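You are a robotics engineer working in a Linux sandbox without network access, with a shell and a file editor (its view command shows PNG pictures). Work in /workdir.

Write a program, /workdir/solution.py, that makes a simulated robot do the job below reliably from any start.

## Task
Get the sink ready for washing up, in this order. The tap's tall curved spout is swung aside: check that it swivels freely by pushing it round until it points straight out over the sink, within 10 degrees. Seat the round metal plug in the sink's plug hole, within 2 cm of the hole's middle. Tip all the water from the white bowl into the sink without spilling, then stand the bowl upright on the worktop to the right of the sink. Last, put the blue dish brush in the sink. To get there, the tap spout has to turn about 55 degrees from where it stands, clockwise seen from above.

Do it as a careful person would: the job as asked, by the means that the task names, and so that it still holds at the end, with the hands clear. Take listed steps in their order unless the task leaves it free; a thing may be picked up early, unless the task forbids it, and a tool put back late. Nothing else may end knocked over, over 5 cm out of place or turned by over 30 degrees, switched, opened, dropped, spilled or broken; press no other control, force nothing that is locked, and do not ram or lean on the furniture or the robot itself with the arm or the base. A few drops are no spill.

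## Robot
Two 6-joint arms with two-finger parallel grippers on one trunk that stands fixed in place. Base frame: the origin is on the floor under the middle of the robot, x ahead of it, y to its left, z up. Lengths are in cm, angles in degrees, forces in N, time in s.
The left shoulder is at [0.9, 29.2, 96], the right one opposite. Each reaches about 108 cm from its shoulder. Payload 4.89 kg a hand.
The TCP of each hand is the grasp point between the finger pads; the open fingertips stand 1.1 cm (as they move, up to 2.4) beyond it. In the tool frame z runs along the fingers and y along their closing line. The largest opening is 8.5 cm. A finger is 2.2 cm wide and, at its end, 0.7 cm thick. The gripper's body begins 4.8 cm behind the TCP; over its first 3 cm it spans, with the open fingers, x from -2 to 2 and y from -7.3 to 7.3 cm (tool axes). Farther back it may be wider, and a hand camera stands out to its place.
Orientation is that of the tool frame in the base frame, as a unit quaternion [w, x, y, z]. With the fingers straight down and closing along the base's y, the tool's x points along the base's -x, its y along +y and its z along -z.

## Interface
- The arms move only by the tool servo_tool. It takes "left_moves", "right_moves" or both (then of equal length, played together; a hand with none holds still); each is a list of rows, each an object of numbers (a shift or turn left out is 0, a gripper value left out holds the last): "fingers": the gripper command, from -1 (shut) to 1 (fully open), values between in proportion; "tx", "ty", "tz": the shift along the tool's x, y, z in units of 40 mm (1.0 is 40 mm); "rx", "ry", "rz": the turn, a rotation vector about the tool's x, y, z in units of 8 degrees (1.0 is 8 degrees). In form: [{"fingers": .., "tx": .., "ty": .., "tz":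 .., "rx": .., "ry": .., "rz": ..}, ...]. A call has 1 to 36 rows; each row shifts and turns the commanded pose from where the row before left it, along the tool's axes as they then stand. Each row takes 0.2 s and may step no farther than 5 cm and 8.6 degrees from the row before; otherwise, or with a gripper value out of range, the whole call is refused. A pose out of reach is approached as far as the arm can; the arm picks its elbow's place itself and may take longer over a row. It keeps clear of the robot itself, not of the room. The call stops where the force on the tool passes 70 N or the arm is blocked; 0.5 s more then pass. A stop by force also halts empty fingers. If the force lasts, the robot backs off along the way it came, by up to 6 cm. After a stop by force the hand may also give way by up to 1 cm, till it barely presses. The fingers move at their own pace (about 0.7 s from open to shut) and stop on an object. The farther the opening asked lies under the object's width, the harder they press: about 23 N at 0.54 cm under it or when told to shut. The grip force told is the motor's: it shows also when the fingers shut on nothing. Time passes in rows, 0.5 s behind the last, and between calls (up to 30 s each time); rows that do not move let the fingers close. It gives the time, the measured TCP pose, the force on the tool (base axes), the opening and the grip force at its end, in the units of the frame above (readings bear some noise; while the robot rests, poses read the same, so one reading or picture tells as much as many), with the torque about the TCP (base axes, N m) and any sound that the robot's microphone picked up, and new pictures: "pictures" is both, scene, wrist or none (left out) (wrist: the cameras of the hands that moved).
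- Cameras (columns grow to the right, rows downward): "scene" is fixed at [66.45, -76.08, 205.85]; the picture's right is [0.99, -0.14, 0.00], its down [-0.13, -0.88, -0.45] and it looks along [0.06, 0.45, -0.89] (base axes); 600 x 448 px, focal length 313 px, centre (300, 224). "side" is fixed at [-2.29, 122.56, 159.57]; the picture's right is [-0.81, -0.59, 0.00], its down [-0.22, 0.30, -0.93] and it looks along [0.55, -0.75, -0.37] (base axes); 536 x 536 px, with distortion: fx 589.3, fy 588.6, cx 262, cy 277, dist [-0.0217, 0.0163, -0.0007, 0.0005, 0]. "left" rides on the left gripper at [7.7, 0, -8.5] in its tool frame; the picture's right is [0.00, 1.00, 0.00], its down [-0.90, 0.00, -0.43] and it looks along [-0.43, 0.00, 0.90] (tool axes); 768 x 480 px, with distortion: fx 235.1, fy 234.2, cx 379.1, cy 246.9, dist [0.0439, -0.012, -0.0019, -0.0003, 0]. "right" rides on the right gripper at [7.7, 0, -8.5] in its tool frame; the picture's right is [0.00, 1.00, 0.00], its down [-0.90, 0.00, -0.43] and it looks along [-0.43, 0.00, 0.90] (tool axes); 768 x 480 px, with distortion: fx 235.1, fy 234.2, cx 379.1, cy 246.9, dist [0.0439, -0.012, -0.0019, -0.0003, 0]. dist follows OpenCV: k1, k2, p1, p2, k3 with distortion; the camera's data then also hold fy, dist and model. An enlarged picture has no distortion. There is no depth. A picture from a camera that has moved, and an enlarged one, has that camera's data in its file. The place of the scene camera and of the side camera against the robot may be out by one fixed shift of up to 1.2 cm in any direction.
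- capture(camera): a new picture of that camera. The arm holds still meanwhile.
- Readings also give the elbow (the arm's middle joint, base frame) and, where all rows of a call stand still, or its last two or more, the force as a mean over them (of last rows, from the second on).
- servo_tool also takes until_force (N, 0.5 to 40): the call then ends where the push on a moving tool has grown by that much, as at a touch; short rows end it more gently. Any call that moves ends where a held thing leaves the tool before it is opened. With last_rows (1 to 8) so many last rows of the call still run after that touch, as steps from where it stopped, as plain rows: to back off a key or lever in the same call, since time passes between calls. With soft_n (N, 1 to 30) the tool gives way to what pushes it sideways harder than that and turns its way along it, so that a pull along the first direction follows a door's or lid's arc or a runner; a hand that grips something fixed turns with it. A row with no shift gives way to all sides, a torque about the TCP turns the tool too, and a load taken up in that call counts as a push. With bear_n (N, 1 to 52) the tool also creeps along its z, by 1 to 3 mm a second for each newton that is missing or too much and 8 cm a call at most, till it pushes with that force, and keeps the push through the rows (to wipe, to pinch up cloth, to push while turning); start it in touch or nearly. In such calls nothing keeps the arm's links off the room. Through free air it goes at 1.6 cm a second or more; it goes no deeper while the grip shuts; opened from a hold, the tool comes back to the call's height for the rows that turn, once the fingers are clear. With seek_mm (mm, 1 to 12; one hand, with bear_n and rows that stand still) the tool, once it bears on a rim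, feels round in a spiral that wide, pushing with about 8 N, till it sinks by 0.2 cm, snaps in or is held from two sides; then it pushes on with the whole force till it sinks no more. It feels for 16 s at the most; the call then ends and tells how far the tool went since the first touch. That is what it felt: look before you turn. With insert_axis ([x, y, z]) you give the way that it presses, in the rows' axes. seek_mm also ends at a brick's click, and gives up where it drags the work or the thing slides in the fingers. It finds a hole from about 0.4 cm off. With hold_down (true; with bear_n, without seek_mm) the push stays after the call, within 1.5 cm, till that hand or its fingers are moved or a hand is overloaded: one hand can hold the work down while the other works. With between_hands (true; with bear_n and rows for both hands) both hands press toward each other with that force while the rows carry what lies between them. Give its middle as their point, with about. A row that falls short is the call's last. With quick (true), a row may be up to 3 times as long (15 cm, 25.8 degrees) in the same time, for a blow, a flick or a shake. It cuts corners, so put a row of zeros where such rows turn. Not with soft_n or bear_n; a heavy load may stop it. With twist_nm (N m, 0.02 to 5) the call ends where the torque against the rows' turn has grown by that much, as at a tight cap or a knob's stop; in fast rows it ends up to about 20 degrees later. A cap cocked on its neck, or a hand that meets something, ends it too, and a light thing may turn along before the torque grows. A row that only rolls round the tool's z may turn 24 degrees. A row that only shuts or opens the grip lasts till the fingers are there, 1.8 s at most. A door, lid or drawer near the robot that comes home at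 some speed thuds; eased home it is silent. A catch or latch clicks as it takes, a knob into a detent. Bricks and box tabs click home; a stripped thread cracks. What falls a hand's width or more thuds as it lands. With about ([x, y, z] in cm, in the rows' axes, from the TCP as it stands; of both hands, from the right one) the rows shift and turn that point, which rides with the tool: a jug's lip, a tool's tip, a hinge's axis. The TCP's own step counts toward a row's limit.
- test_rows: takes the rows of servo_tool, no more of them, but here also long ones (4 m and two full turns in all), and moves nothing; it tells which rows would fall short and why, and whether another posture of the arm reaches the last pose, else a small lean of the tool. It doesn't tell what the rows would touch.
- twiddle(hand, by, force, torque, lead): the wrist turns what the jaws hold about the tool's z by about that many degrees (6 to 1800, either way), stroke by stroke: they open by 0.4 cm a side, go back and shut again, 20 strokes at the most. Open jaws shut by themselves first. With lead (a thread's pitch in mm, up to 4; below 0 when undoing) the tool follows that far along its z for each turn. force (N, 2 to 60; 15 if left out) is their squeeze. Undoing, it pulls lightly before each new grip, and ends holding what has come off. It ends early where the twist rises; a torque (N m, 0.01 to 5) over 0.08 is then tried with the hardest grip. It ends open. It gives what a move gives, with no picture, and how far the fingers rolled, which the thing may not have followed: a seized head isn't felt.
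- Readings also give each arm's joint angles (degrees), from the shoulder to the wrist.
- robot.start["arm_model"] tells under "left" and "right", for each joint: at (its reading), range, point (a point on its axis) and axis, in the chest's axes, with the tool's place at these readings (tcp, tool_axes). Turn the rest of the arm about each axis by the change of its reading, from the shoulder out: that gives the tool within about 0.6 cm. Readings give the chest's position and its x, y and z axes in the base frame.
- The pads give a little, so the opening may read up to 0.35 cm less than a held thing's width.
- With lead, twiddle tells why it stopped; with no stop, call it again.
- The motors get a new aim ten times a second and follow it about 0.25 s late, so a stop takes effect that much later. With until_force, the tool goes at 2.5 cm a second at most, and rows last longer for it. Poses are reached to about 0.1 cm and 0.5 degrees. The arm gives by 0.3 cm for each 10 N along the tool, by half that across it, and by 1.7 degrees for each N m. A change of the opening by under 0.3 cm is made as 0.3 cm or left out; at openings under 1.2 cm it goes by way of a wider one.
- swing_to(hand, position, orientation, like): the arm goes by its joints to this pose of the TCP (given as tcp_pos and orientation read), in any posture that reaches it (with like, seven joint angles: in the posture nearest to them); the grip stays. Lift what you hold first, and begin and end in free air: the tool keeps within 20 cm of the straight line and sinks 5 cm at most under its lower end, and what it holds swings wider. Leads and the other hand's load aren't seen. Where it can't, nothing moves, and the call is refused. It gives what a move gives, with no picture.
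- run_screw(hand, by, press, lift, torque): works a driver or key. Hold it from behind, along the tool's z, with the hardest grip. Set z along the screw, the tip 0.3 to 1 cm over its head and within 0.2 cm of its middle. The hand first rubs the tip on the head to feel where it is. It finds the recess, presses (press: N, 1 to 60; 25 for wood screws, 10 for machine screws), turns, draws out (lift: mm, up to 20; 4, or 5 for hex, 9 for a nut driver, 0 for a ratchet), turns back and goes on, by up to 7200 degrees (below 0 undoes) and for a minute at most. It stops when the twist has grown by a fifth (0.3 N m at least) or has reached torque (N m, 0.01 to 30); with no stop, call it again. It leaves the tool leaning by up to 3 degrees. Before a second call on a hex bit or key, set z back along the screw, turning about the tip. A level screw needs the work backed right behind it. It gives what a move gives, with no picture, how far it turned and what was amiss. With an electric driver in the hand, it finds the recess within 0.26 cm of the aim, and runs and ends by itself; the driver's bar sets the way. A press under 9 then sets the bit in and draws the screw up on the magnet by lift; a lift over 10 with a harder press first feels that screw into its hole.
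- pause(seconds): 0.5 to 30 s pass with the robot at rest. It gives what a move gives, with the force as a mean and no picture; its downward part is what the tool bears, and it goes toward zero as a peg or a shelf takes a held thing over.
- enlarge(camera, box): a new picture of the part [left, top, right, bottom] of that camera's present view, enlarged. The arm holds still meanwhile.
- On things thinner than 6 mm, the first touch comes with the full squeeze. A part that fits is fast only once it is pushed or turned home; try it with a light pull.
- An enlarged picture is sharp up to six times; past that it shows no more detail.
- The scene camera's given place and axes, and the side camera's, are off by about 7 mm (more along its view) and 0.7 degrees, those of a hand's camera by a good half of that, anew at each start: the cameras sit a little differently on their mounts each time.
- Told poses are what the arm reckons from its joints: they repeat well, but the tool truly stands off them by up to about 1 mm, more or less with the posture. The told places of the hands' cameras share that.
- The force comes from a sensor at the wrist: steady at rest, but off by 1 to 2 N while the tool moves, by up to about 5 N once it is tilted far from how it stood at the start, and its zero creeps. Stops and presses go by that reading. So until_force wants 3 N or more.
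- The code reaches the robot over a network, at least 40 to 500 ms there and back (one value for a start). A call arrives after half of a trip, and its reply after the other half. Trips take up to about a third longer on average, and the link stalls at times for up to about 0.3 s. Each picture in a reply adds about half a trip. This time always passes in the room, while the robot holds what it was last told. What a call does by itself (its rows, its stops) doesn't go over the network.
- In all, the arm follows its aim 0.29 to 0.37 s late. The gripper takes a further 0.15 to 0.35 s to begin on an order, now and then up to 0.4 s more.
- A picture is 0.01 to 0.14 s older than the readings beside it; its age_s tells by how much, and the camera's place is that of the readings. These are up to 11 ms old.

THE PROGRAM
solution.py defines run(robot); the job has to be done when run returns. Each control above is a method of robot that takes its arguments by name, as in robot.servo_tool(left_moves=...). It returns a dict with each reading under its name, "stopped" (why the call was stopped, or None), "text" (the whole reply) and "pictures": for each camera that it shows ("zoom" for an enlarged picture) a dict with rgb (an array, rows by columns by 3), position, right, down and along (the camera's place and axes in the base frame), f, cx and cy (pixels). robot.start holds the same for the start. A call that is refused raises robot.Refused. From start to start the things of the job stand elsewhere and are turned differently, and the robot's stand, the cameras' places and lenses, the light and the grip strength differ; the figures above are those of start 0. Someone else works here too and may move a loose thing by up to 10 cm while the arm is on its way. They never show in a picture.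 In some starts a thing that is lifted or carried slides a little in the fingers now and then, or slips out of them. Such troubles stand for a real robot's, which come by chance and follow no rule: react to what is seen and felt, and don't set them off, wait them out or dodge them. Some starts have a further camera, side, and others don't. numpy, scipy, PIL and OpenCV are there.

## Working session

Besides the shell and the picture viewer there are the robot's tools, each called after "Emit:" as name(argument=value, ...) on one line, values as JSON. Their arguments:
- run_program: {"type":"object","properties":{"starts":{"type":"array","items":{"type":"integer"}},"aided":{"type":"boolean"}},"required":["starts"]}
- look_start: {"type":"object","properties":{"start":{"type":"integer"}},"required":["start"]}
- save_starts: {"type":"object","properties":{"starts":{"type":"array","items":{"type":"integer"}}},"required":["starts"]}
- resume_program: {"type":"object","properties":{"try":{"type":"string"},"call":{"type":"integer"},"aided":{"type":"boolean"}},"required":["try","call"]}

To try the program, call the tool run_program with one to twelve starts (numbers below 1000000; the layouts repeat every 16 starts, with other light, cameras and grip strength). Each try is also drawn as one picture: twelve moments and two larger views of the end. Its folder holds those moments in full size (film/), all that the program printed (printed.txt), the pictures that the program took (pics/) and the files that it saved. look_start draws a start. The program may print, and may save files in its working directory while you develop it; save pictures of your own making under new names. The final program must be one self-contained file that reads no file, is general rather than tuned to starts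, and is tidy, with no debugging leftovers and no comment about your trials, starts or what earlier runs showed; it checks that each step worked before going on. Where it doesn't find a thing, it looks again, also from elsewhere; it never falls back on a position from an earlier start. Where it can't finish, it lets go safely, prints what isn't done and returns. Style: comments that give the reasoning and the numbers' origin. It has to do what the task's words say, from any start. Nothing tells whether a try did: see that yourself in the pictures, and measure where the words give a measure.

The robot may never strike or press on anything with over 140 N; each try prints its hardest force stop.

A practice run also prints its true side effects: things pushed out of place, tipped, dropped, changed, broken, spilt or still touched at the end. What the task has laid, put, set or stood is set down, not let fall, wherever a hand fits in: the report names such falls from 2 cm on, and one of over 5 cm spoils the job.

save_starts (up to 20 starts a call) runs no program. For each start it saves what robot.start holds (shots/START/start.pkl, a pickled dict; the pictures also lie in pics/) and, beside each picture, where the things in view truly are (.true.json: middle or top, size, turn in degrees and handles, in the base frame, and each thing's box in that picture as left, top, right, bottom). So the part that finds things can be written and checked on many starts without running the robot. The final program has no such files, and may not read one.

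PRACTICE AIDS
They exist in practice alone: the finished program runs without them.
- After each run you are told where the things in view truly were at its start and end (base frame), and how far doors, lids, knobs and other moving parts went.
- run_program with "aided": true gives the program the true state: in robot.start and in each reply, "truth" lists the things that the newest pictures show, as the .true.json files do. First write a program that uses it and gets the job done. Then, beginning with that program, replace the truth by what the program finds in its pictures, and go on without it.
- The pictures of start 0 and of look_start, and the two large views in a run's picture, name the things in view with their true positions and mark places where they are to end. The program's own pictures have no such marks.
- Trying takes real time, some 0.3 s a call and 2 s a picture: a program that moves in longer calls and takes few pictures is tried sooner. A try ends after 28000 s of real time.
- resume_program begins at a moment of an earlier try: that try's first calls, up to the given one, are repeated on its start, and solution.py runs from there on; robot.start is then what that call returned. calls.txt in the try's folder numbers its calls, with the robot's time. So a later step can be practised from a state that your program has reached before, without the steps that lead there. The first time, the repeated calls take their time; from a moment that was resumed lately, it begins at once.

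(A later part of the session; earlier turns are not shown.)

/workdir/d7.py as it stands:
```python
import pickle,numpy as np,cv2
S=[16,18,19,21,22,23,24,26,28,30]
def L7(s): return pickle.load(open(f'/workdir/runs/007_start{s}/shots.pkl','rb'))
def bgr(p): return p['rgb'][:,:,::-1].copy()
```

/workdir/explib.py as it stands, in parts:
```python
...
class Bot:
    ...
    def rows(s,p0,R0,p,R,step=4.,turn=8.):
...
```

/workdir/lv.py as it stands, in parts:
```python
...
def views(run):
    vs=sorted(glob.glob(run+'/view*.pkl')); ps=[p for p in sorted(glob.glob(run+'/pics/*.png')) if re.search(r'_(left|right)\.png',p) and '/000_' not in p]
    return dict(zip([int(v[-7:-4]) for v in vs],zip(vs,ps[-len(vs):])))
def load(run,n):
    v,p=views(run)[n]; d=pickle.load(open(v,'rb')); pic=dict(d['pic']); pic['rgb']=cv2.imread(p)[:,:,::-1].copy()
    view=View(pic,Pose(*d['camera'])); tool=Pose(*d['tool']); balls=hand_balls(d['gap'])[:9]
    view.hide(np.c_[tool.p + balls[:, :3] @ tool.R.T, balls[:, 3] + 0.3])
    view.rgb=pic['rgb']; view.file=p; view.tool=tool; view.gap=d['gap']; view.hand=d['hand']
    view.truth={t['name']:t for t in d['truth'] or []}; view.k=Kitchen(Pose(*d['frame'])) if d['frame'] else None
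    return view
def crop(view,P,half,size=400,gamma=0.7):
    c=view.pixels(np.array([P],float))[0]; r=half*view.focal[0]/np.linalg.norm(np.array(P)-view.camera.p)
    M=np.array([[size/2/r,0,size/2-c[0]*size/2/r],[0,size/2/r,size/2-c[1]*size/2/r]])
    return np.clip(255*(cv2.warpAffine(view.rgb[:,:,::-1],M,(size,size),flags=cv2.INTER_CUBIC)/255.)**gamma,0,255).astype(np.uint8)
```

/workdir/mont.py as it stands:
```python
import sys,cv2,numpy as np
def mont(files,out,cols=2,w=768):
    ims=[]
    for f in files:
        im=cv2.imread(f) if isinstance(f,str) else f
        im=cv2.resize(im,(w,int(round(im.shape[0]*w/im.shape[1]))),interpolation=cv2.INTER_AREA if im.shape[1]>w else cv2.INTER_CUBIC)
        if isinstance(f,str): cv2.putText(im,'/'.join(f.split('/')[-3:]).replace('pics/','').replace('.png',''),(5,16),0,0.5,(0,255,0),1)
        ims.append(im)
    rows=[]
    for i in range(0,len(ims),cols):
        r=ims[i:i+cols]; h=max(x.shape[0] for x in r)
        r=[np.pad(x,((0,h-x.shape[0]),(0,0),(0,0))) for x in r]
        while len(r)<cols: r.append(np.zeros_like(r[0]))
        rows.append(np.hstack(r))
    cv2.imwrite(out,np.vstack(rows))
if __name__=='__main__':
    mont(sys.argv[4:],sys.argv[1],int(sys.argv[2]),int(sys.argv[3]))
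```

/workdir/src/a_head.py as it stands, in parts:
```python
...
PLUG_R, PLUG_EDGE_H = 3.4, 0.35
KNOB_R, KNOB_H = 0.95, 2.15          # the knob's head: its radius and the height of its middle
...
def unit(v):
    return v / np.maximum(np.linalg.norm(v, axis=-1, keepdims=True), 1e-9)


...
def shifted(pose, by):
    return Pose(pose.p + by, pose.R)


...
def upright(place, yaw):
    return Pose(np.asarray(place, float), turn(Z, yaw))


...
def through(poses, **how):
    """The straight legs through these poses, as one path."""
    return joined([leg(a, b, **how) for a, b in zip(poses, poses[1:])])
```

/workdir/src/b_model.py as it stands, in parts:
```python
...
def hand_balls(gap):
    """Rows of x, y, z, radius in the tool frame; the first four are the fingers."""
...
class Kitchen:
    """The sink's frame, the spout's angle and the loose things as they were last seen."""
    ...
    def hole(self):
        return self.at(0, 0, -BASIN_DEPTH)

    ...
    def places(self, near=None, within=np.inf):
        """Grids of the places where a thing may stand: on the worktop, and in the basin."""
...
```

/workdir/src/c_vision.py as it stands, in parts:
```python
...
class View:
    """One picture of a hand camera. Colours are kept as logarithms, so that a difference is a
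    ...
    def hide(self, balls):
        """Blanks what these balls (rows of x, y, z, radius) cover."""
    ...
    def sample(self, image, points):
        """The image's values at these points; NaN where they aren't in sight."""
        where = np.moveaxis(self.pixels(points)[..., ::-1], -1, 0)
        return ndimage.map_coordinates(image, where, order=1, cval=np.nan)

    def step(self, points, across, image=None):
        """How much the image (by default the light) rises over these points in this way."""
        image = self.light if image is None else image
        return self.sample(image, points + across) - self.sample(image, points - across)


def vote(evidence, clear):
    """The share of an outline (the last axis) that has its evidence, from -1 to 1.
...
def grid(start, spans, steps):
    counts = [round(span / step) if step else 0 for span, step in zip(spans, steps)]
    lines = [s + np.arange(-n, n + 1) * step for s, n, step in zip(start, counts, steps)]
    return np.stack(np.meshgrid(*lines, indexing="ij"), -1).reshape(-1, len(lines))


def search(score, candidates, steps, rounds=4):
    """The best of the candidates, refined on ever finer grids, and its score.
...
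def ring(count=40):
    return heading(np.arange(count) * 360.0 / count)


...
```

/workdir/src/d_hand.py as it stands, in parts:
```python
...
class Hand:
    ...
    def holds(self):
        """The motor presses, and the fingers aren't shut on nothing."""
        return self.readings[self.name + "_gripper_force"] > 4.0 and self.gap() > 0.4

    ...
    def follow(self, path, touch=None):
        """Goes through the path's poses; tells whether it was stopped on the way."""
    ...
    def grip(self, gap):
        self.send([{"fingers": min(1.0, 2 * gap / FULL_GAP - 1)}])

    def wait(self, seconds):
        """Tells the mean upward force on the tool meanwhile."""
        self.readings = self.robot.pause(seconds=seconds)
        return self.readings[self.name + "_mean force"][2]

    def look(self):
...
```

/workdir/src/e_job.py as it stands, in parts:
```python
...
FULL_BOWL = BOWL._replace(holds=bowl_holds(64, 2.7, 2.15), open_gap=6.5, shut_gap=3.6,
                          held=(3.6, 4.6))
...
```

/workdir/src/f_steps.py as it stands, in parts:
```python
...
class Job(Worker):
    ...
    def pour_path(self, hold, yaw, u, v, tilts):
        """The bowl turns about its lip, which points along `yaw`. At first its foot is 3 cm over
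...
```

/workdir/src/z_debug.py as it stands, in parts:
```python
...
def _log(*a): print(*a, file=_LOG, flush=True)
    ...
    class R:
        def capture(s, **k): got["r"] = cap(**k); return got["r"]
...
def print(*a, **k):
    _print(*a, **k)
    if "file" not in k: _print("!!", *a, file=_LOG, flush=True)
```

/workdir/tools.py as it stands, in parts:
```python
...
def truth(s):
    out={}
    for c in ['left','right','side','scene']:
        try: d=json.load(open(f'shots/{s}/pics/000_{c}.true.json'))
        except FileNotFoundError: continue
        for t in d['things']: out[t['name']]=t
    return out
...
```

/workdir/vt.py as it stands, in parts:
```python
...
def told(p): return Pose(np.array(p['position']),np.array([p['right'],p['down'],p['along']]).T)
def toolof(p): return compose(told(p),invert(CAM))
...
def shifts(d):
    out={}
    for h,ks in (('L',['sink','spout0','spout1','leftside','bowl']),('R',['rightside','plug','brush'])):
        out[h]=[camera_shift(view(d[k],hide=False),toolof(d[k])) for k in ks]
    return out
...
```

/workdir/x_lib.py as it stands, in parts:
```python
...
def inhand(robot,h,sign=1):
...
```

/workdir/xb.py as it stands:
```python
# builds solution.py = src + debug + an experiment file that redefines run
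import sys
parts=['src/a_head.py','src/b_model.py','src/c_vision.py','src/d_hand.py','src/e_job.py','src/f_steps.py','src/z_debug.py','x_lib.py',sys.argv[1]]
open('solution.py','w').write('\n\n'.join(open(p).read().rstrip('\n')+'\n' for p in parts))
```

View /workdir/runs/014_start4/film.png

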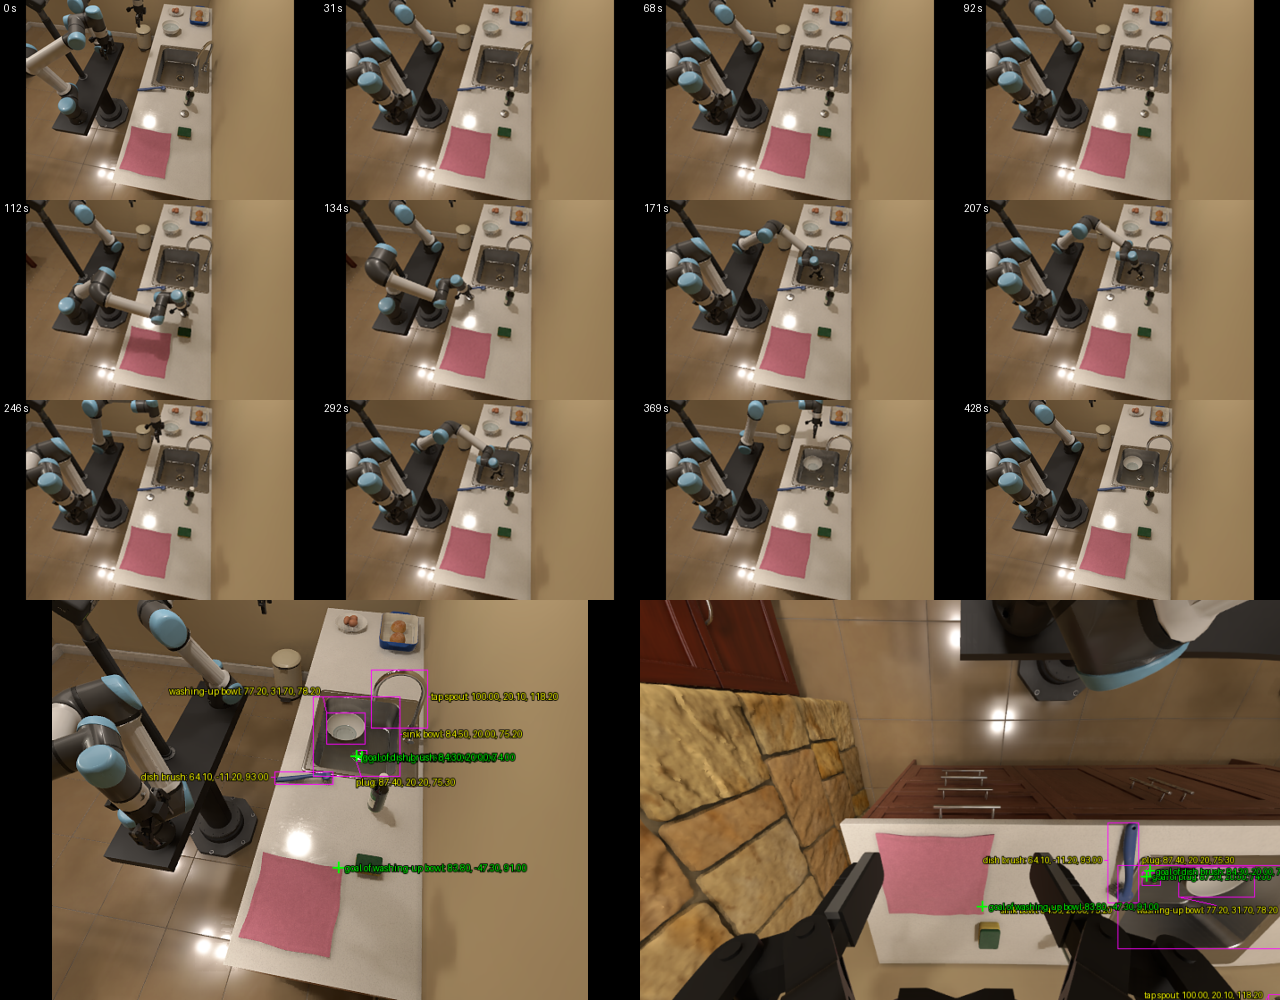

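```bash
cd /workdir && cat > x11.py <<'E'
def run(robot):
    job=Job(robot); h=job.left
    T={t['name']:t for t in robot.capture(camera='scene')['truth']}
    job.kitchen=k=Kitchen(upright(np.array(T['kitchen sink plug hole']['top'])+17*Z,0)); k.spout=[0]
    hold=FULL_BOWL.holds[0]
    pour=(hold,-90,-11.0,4)
    h.wait(.5); inhand(robot,h)
    for a,b in ((0,20),(20,30),(30,34),(34,38),(38,41),(41,44),(44,47),(47,50),(50,54),(54,58)):
        if h.follow(through([h.aim]+job.pour_path(*pour,range(a+1,b+1)))): break
        h.wait(2); _log('   STATE tilt',b); inhand(robot,h)
        if b in (34,44): h.look()
E
python3 xb.py x11.py; python3 - <<'E'
import numpy as np
# water left in the bowl at each tilt
h=np.array([0.4,1.2,2.5,4.2,6.3,8.5]); r=np.array([4.3,5.9,7.3,8.3,9.1,9.6])
g=np.mgrid[-10:10:.1,-10:10:.1,0.4:8.5:.1].reshape(3,-1).T
g=g[np.hypot(g[:,0],g[:,1])<np.interp(g[:,2],h,r)]
for t in (0,15,18,20,25,30,35,38,40,42,45,48,55,60):
    a=np.radians(t); z=-(g[:,0]-9.6)*np.sin(a)+(g[:,2]-8.5)*np.cos(a); print(t,round((z<0).sum()*1e-3*0.00981,2))
E
```

```text
0 16.31
15 9.84
18 8.66
20 7.89
25 6.13
30 4.58
35 3.3
38 2.68
40 2.32
42 2.0
45 1.62
48 1.23
55 0.6
60 0.3
```

Emit:
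resume_program(try="014_start4", call=120, aided=true)

```text
start 4: the program ran to its end; ended at 397 s after 27 calls; force stops 0; side effects: suds bowl was dropped, not set down; picture: runs/015_start4/film.png
truly, at the start (base frame, cm): tap spout middle [103.3, 13.6, 118.2], turned to 55.0 degrees (shut 0.0, open 60.0); plug middle [94.1, -29.2, 92.3], turned -55.0 degrees; kitchen sink plug hole top [87.3, 20.0, 74.0], turned -90.0 degrees; washing-up bowl middle [69.3, 69.0, 95.2], turned 157.0 degrees; sink bowl middle [84.5, 20.0, 75.2], turned -90.0 degrees; right worktop top [83.8, -47.3, 91.0], turned -90.0 degrees; dish brush middle [64.1, -11.2, 93.0], turned 11.0 degrees; sink bowl inside top [84.3, 20.0, 74.0], turned -90.0 degrees
truly, at the end (base frame, cm): tap spout middle [100.0, 20.1, 118.2], turned to -0.8 degrees (shut 0.0, open 60.0); plug middle [87.4, 20.2, 75.3], turned -24.0 degrees; kitchen sink plug hole top [87.3, 20.0, 74.0], turned -90.0 degrees; washing-up bowl middle [77.2, 29.7, 78.2], turned 60.0 degrees; sink bowl middle [84.5, 20.0, 75.2], turned -90.0 degrees; right worktop top [83.8, -47.3, 91.0], turned -90.0 degrees; dish brush middle [64.1, -11.2, 93.0], turned 11.0 degrees; sink bowl inside top [84.3, 20.0, 74.0], turned -90.0 degrees; tap lever middle [107.8, 14.0, 98.2], turned to -0.0 degrees (shut 0.0, open 40.0)
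truly, parts that move: tap spout turns from 0 (shut) to 60 (open) degrees: 55 at the start, -0.8 to 55 on the way, -0.8 at the end; tap lever turns from 0 (shut) to 40 (open) degrees: -0 at the start, -0 to -0 on the way, -0 at the end; top drawer slides from 0 (shut) to 475 (open) mm: 0 at the start, 0 to 0 on the way, 0 at the end; second drawer slides from 0 (shut) to 475 (open) mm: 0 at the start, 0 to 0 on the way, 0 at the end
```

```bash
cd /workdir && cut -c1-200 runs/015_start4/log.txt | grep -E "STATE|SHORT"; ls runs/015_start4/pics | tail -20
```

```text
   STATE gap 4.11 gf 19.0 Fz -16.6 T 0.67 tilt 2 cz 98.5 side 0.2  | rel 66 zr -2.69 yr -2.69 | rel 62 zr -2.66 yr -1.95
   STATE tilt 20
   STATE gap 4.11 gf 19.8 Fz -15.8 T 0.76 tilt 20 cz 100.6 side 0.2  | rel 64 zr -2.71 yr -2.34
   STATE tilt 30
   STATE gap 4.11 gf 18.2 Fz -13.3 T 0.58 tilt 30 cz 101.8 side 0.2  | rel 65 zr -2.65 yr -2.50
   STATE tilt 34
   STATE gap 4.03 gf 16.6 Fz -13.0 T 0.58 tilt 33 cz 102.3 side 0.2  | rel 64 zr -2.64 yr -2.42
   STATE tilt 38
   STATE gap 4.00 gf 13.3 Fz -10.7 T 0.59 tilt 37 cz 102.7 side 0.2  | rel 63 zr -2.65 yr -2.40
   STATE tilt 41
   STATE gap 3.96 gf 12.2 Fz -10.8 T 0.47 tilt 39 cz 103.0 side 0.3  | rel 62 zr -2.61 yr -2.24
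   STATE tilt 44
   STATE gap 3.89 gf 10.2 Fz -9.2 T 0.45 tilt 42 cz 103.2 side 0.1  | rel 62 zr -2.50 yr -2.27
   STATE tilt 47
   STATE gap 3.59 gf 0.1 Fz -3.4 T 0.20 tilt 0 cz 78.2 side -0.9  | rel 17 zr 26.37 yr 9.09
    #26 t=396 l rows=4  at=[ 76.2  38.5 110.3] e=0.75/3.3 F=[1.2, -0.6, -1.9] gap=3.59 gf=0.1 SHORT stopped in row 1 (left hand): the held thing left the tool; the commanded pose is now the measured o
156_scene.json
156_scene.png
159_scene.json
159_scene.png
162_scene.json
162_scene.png
165_scene.json
165_scene.png
166_left.json
166_left.png
169_scene.json
169_scene.png
172_scene.json
172_scene.png
175_scene.json
175_scene.png
176_left.json
176_left.png
179_scene.json
179_scene.png
```

```bash
cd /workdir && cat > x11.py <<'E'
def run(robot):
    job=Job(robot); h=job.left
    T={t['name']:t for t in robot.capture(camera='scene')['truth']}
    job.kitchen=k=Kitchen(upright(np.array(T['kitchen sink plug hole']['top'])+17*Z,0)); k.spout=[0]
    hold=FULL_BOWL.holds[0]
    pour=(hold,-90,-11.0,4)
    h.grip(0)
    h.wait(.5); inhand(robot,h)
    for a,b in ((0,20),(20,30),(30,35),(35,40),(40,45),(45,50),(50,55),(55,60),(60,70),(70,80),(80,90),(90,100),(100,110)):
        if h.follow(through([h.aim]+job.pour_path(*pour,range(a+1,b+1)))): break
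        h.wait(1); _log('   STATE tilt',b); inhand(robot,h)
        if b in (20,45,70): h.look()
E
python3 xb.py x11.py; python3 mont.py my/hook4.png 2 640 runs/015_start4/pics/166_left.png runs/015_start4/pics/176_left.png
```

```text
(no output)
```

Emit:
resume_program(try="014_start4", call=120, aided=true)

```text
start 4: the program ran to its end; ended at 424 s after 46 calls; force stops 0; side effects: suds bowl tipped; suds bowl is still touched; picture: runs/016_start4/film.png
truly, at the start (base frame, cm): tap spout middle [103.3, 13.6, 118.2], turned to 55.0 degrees (shut 0.0, open 60.0); plug middle [94.1, -29.2, 92.3], turned -55.0 degrees; kitchen sink plug hole top [87.3, 20.0, 74.0], turned -90.0 degrees; washing-up bowl middle [69.3, 69.0, 95.2], turned 157.0 degrees; sink bowl middle [84.5, 20.0, 75.2], turned -90.0 degrees; right worktop top [83.8, -47.3, 91.0], turned -90.0 degrees; dish brush middle [64.1, -11.2, 93.0], turned 11.0 degrees; sink bowl inside top [84.3, 20.0, 74.0], turned -90.0 degrees
truly, at the end (base frame, cm): tap spout middle [100.0, 20.1, 118.2], turned to -0.8 degrees (shut 0.0, open 60.0); plug middle [87.4, 20.2, 75.3], turned -24.0 degrees; kitchen sink plug hole top [87.3, 20.0, 74.0], turned -90.0 degrees; washing-up bowl middle [76.1, 19.1, 103.4], turned 36.0 degrees; sink bowl middle [84.5, 20.0, 75.2], turned -90.0 degrees; right worktop top [83.8, -47.3, 91.0], turned -90.0 degrees; dish brush middle [64.1, -11.2, 93.0], turned 11.0 degrees; sink bowl inside top [84.3, 20.0, 74.0], turned -90.0 degrees; tap lever middle [107.8, 14.0, 98.2], turned to -0.0 degrees (shut 0.0, open 40.0); lid middle [95.5, -19.0, 111.2], turned -90.0 degrees
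truly, parts that move: tap spout turns from 0 (shut) to 60 (open) degrees: 55 at the start, -0.8 to 55 on the way, -0.8 at the end; tap lever turns from 0 (shut) to 40 (open) degrees: -0 at the start, -0 to -0 on the way, -0 at the end
```

```bash
cd /workdir && cut -c1-200 runs/016_start4/log.txt | grep -E "STATE|SHORT"
```

```text
   STATE gap 4.03 gf 26.3 Fz -16.4 T 0.81 tilt 2 cz 98.7 side 0.3  | rel 66 zr -2.70 yr -2.92 | rel 62 zr -2.67 yr -2.18
   STATE tilt 20
   STATE gap 4.00 gf 24.4 Fz -15.4 T 0.86 tilt 18 cz 100.8 side 0.3  | rel 62 zr -2.70 yr -2.21
   STATE tilt 30
   STATE gap 2.74 gf 28.8 Fz -14.3 T 0.91 tilt 16 cz 102.9 side 0.2  | rel 50 zr -2.31 yr -1.62
   STATE tilt 35
   STATE gap 2.59 gf 27.4 Fz -14.0 T 0.93 tilt 20 cz 103.4 side 0.2  | rel 49 zr -2.40 yr -1.46
   STATE tilt 40
   STATE gap 2.55 gf 26.4 Fz -14.0 T 0.79 tilt 25 cz 103.8 side 0.2  | rel 49 zr -2.38 yr -1.50
   STATE tilt 45
   STATE gap 2.11 gf 30.4 Fz -12.0 T 0.91 tilt 25 cz 104.6 side 0.2  | rel 44 zr -2.30 yr -1.34
   STATE tilt 50
   STATE gap 2.07 gf 27.8 Fz -11.8 T 0.73 tilt 29 cz 104.9 side 0.2  | rel 43 zr -2.25 yr -1.14
   STATE tilt 55
   STATE gap 1.92 gf 31.8 Fz -10.2 T 0.74 tilt 32 cz 105.4 side 0.2  | rel 41 zr -2.21 yr -1.04
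   STATE tilt 60
   STATE gap 1.92 gf 31.6 Fz -9.0 T 0.63 tilt 37 cz 105.6 side 0.2  | rel 41 zr -2.25 yr -1.11
   STATE tilt 70
   STATE gap 1.89 gf 30.6 Fz -7.0 T 0.36 tilt 47 cz 105.8 side 0.2  | rel 41 zr -2.20 yr -1.11
   STATE tilt 80
   STATE gap 1.89 gf 30.0 Fz -5.2 T 0.19 tilt 57 cz 105.7 side 0.2  | rel 41 zr -2.24 yr -1.20
   STATE tilt 90
   STATE gap 1.89 gf 29.6 Fz -5.1 T 0.08 tilt 66 cz 105.4 side 0.2  | rel 40 zr -2.21 yr -0.99
   STATE tilt 100
   STATE gap 1.89 gf 29.4 Fz -3.9 T 0.17 tilt 77 cz 104.8 side 0.2  | rel 41 zr -2.27 yr -1.12
   STATE tilt 110
   STATE gap 1.15 gf 41.1 Fz -3.1 T 0.26 tilt 67 cz 103.4 side 0.1  | rel 21 zr -1.97 yr -0.45
```

View /workdir/my/hook4.png

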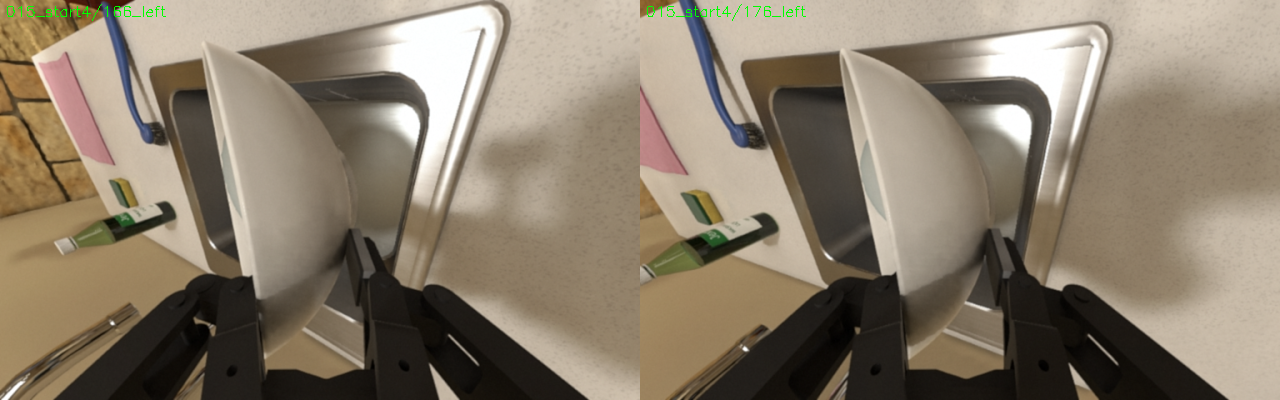

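```bash
cd /workdir && cat > v1.py <<'E'
from lv import *
ims=[]
for run,n in [('014_start6',31),('014_start6',29),('014_start4',88),('014_start4',30),('014_start3',29),('014_start3',44),('014_start3',47),('014_start6',34),('014_start6',36),('014_start3',22),('014_start4',103),('014_start4',106)]:
    v=load('runs/'+run,n); P=np.array(v.truth['plug']['centre'],float); P[2]-=1
    if n in (34,36,22): P=v.k.hole()
    im=crop(v,P,7,320); cv2.putText(im,f'{run[4:]} {n}',(3,14),0,.5,(0,255,0)); ims.append(im)
cv2.imwrite('my/p1.png',np.vstack([np.hstack(ims[i:i+4]) for i in (0,4,8)]))
E
python3 v1.py
```

```text
(no output)
```

View /workdir/my/p1.png

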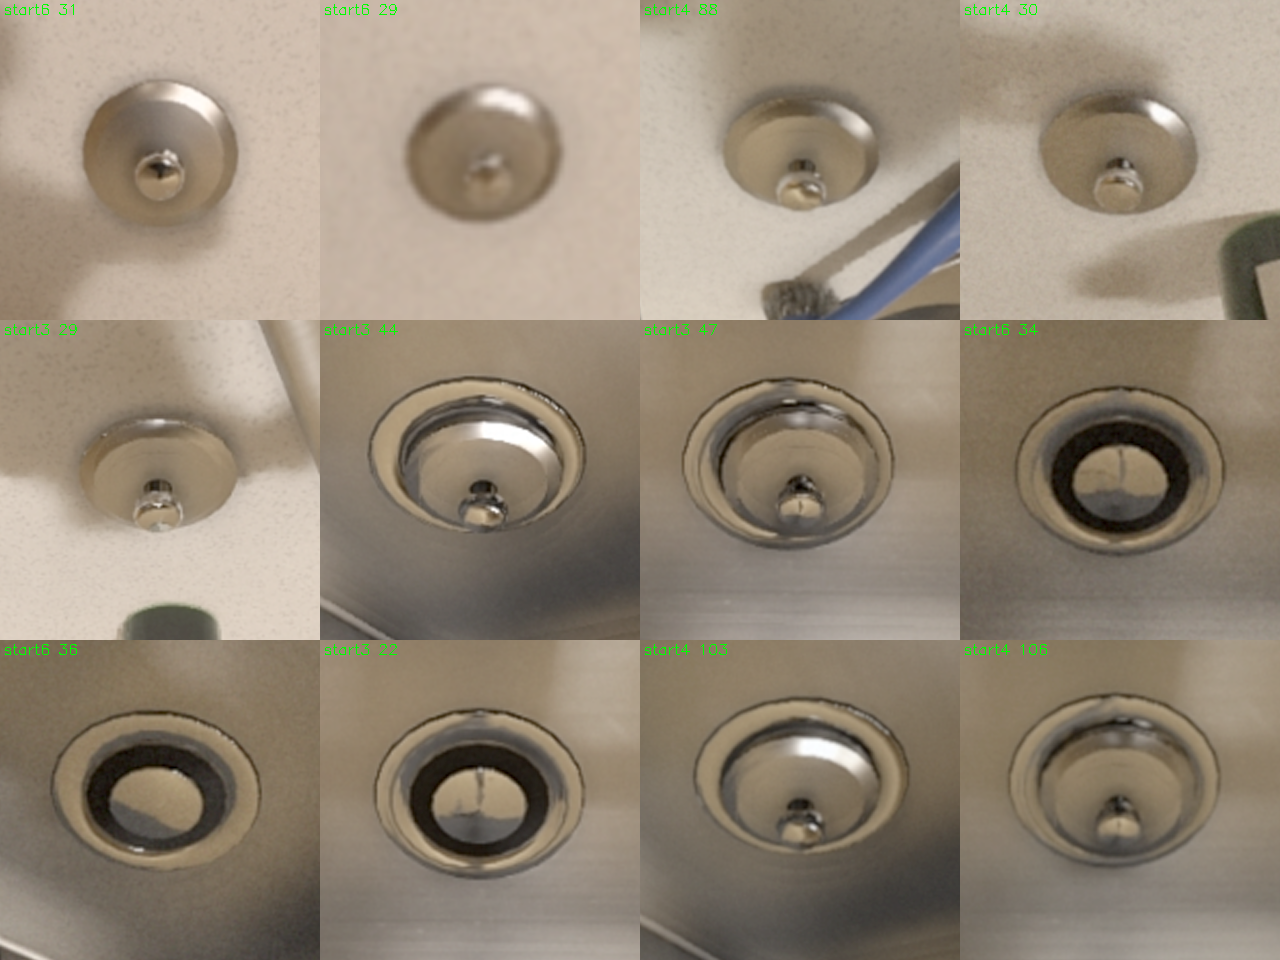

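```bash
cd /workdir && cat vt.py | head -40; ls runs | tr '\n' ' '; ls runs/007_start16 | head; python3 - <<'E'
import pickle
d=pickle.load(open('/workdir/runs/007_start16/shots.pkl','rb'))
print(type(d), len(d)); 
x=d[0] if isinstance(d,list) else d
print(x.keys() if hasattr(x,'keys') else type(x))
if isinstance(d,list): print([ (s.get('tag') or s.get('name')) for s in d])
E
```

```text
from d7 import *
import time
exec(''.join(open(f'/workdir/src/{n}.py').read()+'\n' for n in ['a_head','b_model','c_vision']))
np.set_printoptions(precision=2,suppress=True,linewidth=200)
CAM=Pose(np.array([7.7,0,-8.45]),np.array([[0,1,0],[-0.9022,0,-0.4313],[-0.4313,0,0.9022]]).T)
from tools import load
st=load(0); p=st['pictures']['left']; w,x,y,z=st['left_orientation']
CAM=compose(invert(Pose(np.array(st['left_tcp_pos']),Rotation.from_quat([x,y,z,w]).as_matrix())),Pose(np.array(p['position']),np.array([p['right'],p['down'],p['along']]).T))
CAM=Pose(np.array([7.68,0.02,-8.46]),CAM.R)
SH=pickle.load(open('my/SH.pkl','rb'))
def told(p): return Pose(np.array(p['position']),np.array([p['right'],p['down'],p['along']]).T)
def toolof(p): return compose(told(p),invert(CAM))
def view(p,shift=np.zeros(3),hide=True):
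    t=toolof(p); v=View(p,shifted(told(p),t.R@shift))
    if hide:
        b=hand_balls(8.5)[:9]; v.hide(np.c_[t.p+b[:,:3]@t.R.T,b[:,3]+0.4])
    return v
def shifts(d):
    out={}
    for h,ks in (('L',['sink','spout0','spout1','leftside','bowl']),('R',['rightside','plug','brush'])):
        out[h]=[camera_shift(view(d[k],hide=False),toolof(d[k])) for k in ks]
    return out
def tru(p,name): 
    r=[t for t in p['truth'] if t['name']==name]; return r[0] if r else None

_search=search
Q=[]
def search(*a,**k):
    r=_search(*a,**k); Q.append(round(r[1],2)); return r
def kit(d): return Kitchen(upright(np.array(d['truth']['kitchen sink plug hole']['top'])+17*Z,0))
002_start0 003_start1 004_start1 005_start1 006_start1 007_start16 007_start18 007_start19 007_start21 007_start22 007_start23 007_start24 007_start26 007_start28 007_start30 008_start6 009_start6 010_start6 011_start6 012_start6 013_start6 014_start1 014_start3 014_start4 014_start6 015_start4 016_start4 calls.txt
film
film.png
pics
printed.txt
shots.pkl
solution.py
<class 'dict'> 13
dict_keys(['truth', 'sink', 'drain', 'spout0', 'spout1', 'leftside', 'lfingers', 'bowl', 'rightside', 'rfingers', 'plug', 'plugz', 'brush'])
```

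```bash
cd /workdir && cat d7.py | head -20; cat > ds.py <<'E'
# all saved views with their truth
import lv, glob, pickle, numpy as np
from lv import *
def old():
    import vt
    for f in sorted(glob.glob('runs/007_start*/shots.pkl')):
        d=pickle.load(open(f,'rb')); n=int(f.split('start')[1].split('/')[0])
        sh={h:np.median([s for s in ss if s is not None],0) for h,ss in vt.shifts(d).items()} if n not in SHC else SHC[n]
        SHC[n]=sh
        for key,h in (('sink','L'),('drain','L'),('leftside','L'),('bowl','L'),('rightside','R'),('plug','R'),('brush','R')):
            p=d[key]; t=vt.toolof(p); v=View(p,shifted(vt.told(p),t.R@sh[h])); b=hand_balls(8.5)[:9]; v.hide(np.c_[t.p+b[:,:3]@t.R.T,b[:,3]+0.3])
            v.rgb=p['rgb']; v.truth=d['truth']; v.tool=t; v.k=Kitchen(upright(np.array(d['truth']['kitchen sink plug hole']['top'])+17*Z,0)); v.name=f'{n}:{key}'
            yield v
    pickle.dump(SHC,open('my/SHC.pkl','wb'))
try: SHC=pickle.load(open('my/SHC.pkl','rb'))
except Exception: SHC={}
def new(pat='runs/014_*'):
    for run in sorted(glob.glob(pat)):
        for n in views(run):
            v=load(run,n); v.name=f'{run[5:].replace("start","")}:{n}'
            if v.k is not None and v.truth: yield v
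E
cat > v2.py <<'E'
from ds import *
import sys
def feats(v,P):
    rays=ring(); m=P+PLUG_EDGE_H*Z
    e=v.step(m+PLUG_R*rays,0.12*rays); eb=v.step(m+PLUG_R*rays,0.2*rays,v.blue)
    top=v.k.places(P,25)[0]
    L,B=np.nanmedian(v.sample(v.light,top)),np.nanmedian(v.sample(v.blue,top))
    ins=P+0.6*Z+2.2*rays
    kn=P+KNOB_H*Z; s=unit(kn-v.camera.p); a=unit(np.cross(s,Z)); b=np.cross(s,a); r=rays[:,:1]*a+rays[:,1:2]*b
    ek=np.abs(v.step(kn+KNOB_R*r,0.12*r))
    return f"d={np.linalg.norm(P-v.camera.p):.0f} e={vote(e,.15):.2f} |e|={vote(abs(e),.15):.2f} eb={vote(eb,.06):.2f} dark={np.nanpercentile(L-v.sample(v.light,ins),[15,50,85])} warm={np.nanpercentile(B-v.sample(v.blue,ins),[15,50,85])} green={np.nanmedian(v.sample(v.green,ins))-np.nanmedian(v.sample(v.green,top)):.2f} knob={vote(ek,.15):.2f}"
np.set_printoptions(precision=2,suppress=True,linewidth=200)
import itertools
for v in itertools.chain(old(),new()):
    if 'plug' not in v.truth: continue
    P=np.array(v.truth['plug']['centre'],float); 
    if P[2]<80: continue
    P[2]=v.k.top
    if np.isnan(v.sample(v.light,P+3.4*ring())).mean()>.2: continue
    if np.linalg.norm(P-v.camera.p)>50: continue
    rays=ring()
    def score(rows,fine): return vote(np.abs(v.step(rows[:,None]+PLUG_EDGE_H*Z+PLUG_R*rays,max(.35*fine,.12)*rays)),.15)
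    b,q=search(score,grid(P,[.8,.8,0],[.4,.4,0]),[.4,.4,0],3)
    print(v.name,(b-P)[:2],feats(v,b))
E
python3 v2.py
```

```text
import pickle,numpy as np,cv2
S=[16,18,19,21,22,23,24,26,28,30]
def L7(s): return pickle.load(open(f'/workdir/runs/007_start{s}/shots.pkl','rb'))
def bgr(p): return p['rgb'][:,:,::-1].copy()
16:plug [ 0.   -0.15] d=22 e=0.68 |e|=0.91 eb=0.75 dark=[0.47 0.54 0.6 ] warm=[0.2  0.25 0.31] green=0.04 knob=0.81
16:brush [ 0.1  -0.05] d=43 e=0.73 |e|=0.81 eb=0.79 dark=[0.62 0.66 0.69] warm=[0.17 0.26 0.3 ] green=0.04 knob=0.90
18:plug [-0.4  -0.25] d=23 e=0.70 |e|=0.90 eb=0.77 dark=[0.48 0.54 0.58] warm=[0.24 0.28 0.3 ] green=0.05 knob=0.69
18:brush [ 0.1 -0.5] d=36 e=0.72 |e|=0.94 eb=0.79 dark=[0.49 0.57 0.65] warm=[0.23 0.29 0.3 ] green=0.05 knob=0.89
19:plug [ 0.05 -0.2 ] d=24 e=0.74 |e|=0.94 eb=0.77 dark=[0.41 0.47 0.54] warm=[0.22 0.25 0.26] green=0.05 knob=0.70
21:plug [0.1  0.05] d=22 e=0.68 |e|=0.91 eb=0.75 dark=[0.43 0.47 0.53] warm=[0.17 0.25 0.27] green=0.05 knob=0.65
22:plug [-0.2  0. ] d=23 e=0.74 |e|=0.92 eb=0.79 dark=[0.45 0.53 0.59] warm=[0.25 0.28 0.31] green=0.05 knob=0.72
23:plug [-0.2 -0.2] d=23 e=0.73 |e|=0.92 eb=0.79 dark=[0.46 0.52 0.59] warm=[0.26 0.28 0.31] green=0.05 knob=0.82
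23:brush [-0.2  0.1] d=36 e=0.74 |e|=0.91 eb=0.85 dark=[0.49 0.56 0.6 ] warm=[0.22 0.3  0.31] green=0.05 knob=0.82
24:plug [ 0.05 -0.05] d=23 e=0.69 |e|=0.88 eb=0.74 dark=[0.27 0.37 0.46] warm=[0.14 0.23 0.28] green=0.05 knob=0.70
24:brush [-0.05  0.15] d=40 e=0.75 |e|=0.79 eb=0.81 dark=[0.43 0.58 0.65] warm=[0.13 0.2  0.24] green=0.04 knob=0.72
26:plug [0.   0.05] d=23 e=0.77 |e|=0.96 eb=0.81 dark=[0.48 0.55 0.68] warm=[0.27 0.3  0.33] green=0.05 knob=0.84
26:brush [-0.2 -0.1] d=31 e=0.07 |e|=0.78 eb=0.71 dark=[0.59 0.81 0.94] warm=[0.3  0.36 0.54] green=0.06 knob=0.77
28:plug [-0.25 -0.15] d=23 e=0.66 |e|=0.85 eb=0.76 dark=[0.43 0.49 0.54] warm=[0.23 0.28 0.31] green=0.05 knob=0.79
28:brush [-0.55  0.  ] d=36 e=0.76 |e|=0.78 eb=0.85 dark=[0.51 0.56 0.6 ] warm=[0.23 0.29 0.31] green=0.05 knob=0.77
30:plug [-0.15  0.  ] d=23 e=0.74 |e|=0.95 eb=0.76 dark=[0.44 0.55 0.62] warm=[0.26 0.28 0.31] green=0.05 knob=0.63
30:brush [0.   0.15] d=31 e=0.65 |e|=0.91 eb=0.71 dark=[0.26 0.43 0.6 ] warm=[0.02 0.23 0.26] green=0.04 knob=0.67
014_1:32 [ 0.   -0.15] d=21 e=0.30 |e|=0.82 eb=0.80 dark=[0.51 0.58 0.67] warm=[0.27 0.28 0.34] green=0.05 knob=0.76
014_3:29 [-0.15 -0.1 ] d=21 e=0.26 |e|=0.71 eb=0.71 dark=[0.53 0.58 0.64] warm=[0.26 0.28 0.31] green=0.05 knob=0.70
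014_4:30 [ 0.1 -0.1] d=21 e=0.68 |e|=0.91 eb=0.75 dark=[0.46 0.53 0.59] warm=[0.24 0.27 0.31] green=0.05 knob=0.70
014_4:44 [0.2 0. ] d=21 e=0.66 |e|=0.95 eb=0.71 dark=[0.33 0.45 0.51] warm=[0.07 0.23 0.29] green=0.04 knob=0.78
014_4:88 [0.1 0.2] d=20 e=0.48 |e|=0.84 eb=0.66 dark=[0.41 0.51 0.64] warm=[0.26 0.29 0.3 ] green=0.05 knob=0.65
014_6:31 [-0.1  -0.05] d=21 e=0.57 |e|=0.81 eb=0.72 dark=[0.32 0.55 0.69] warm=[0.01 0.27 0.3 ] green=0.04 knob=0.82
```

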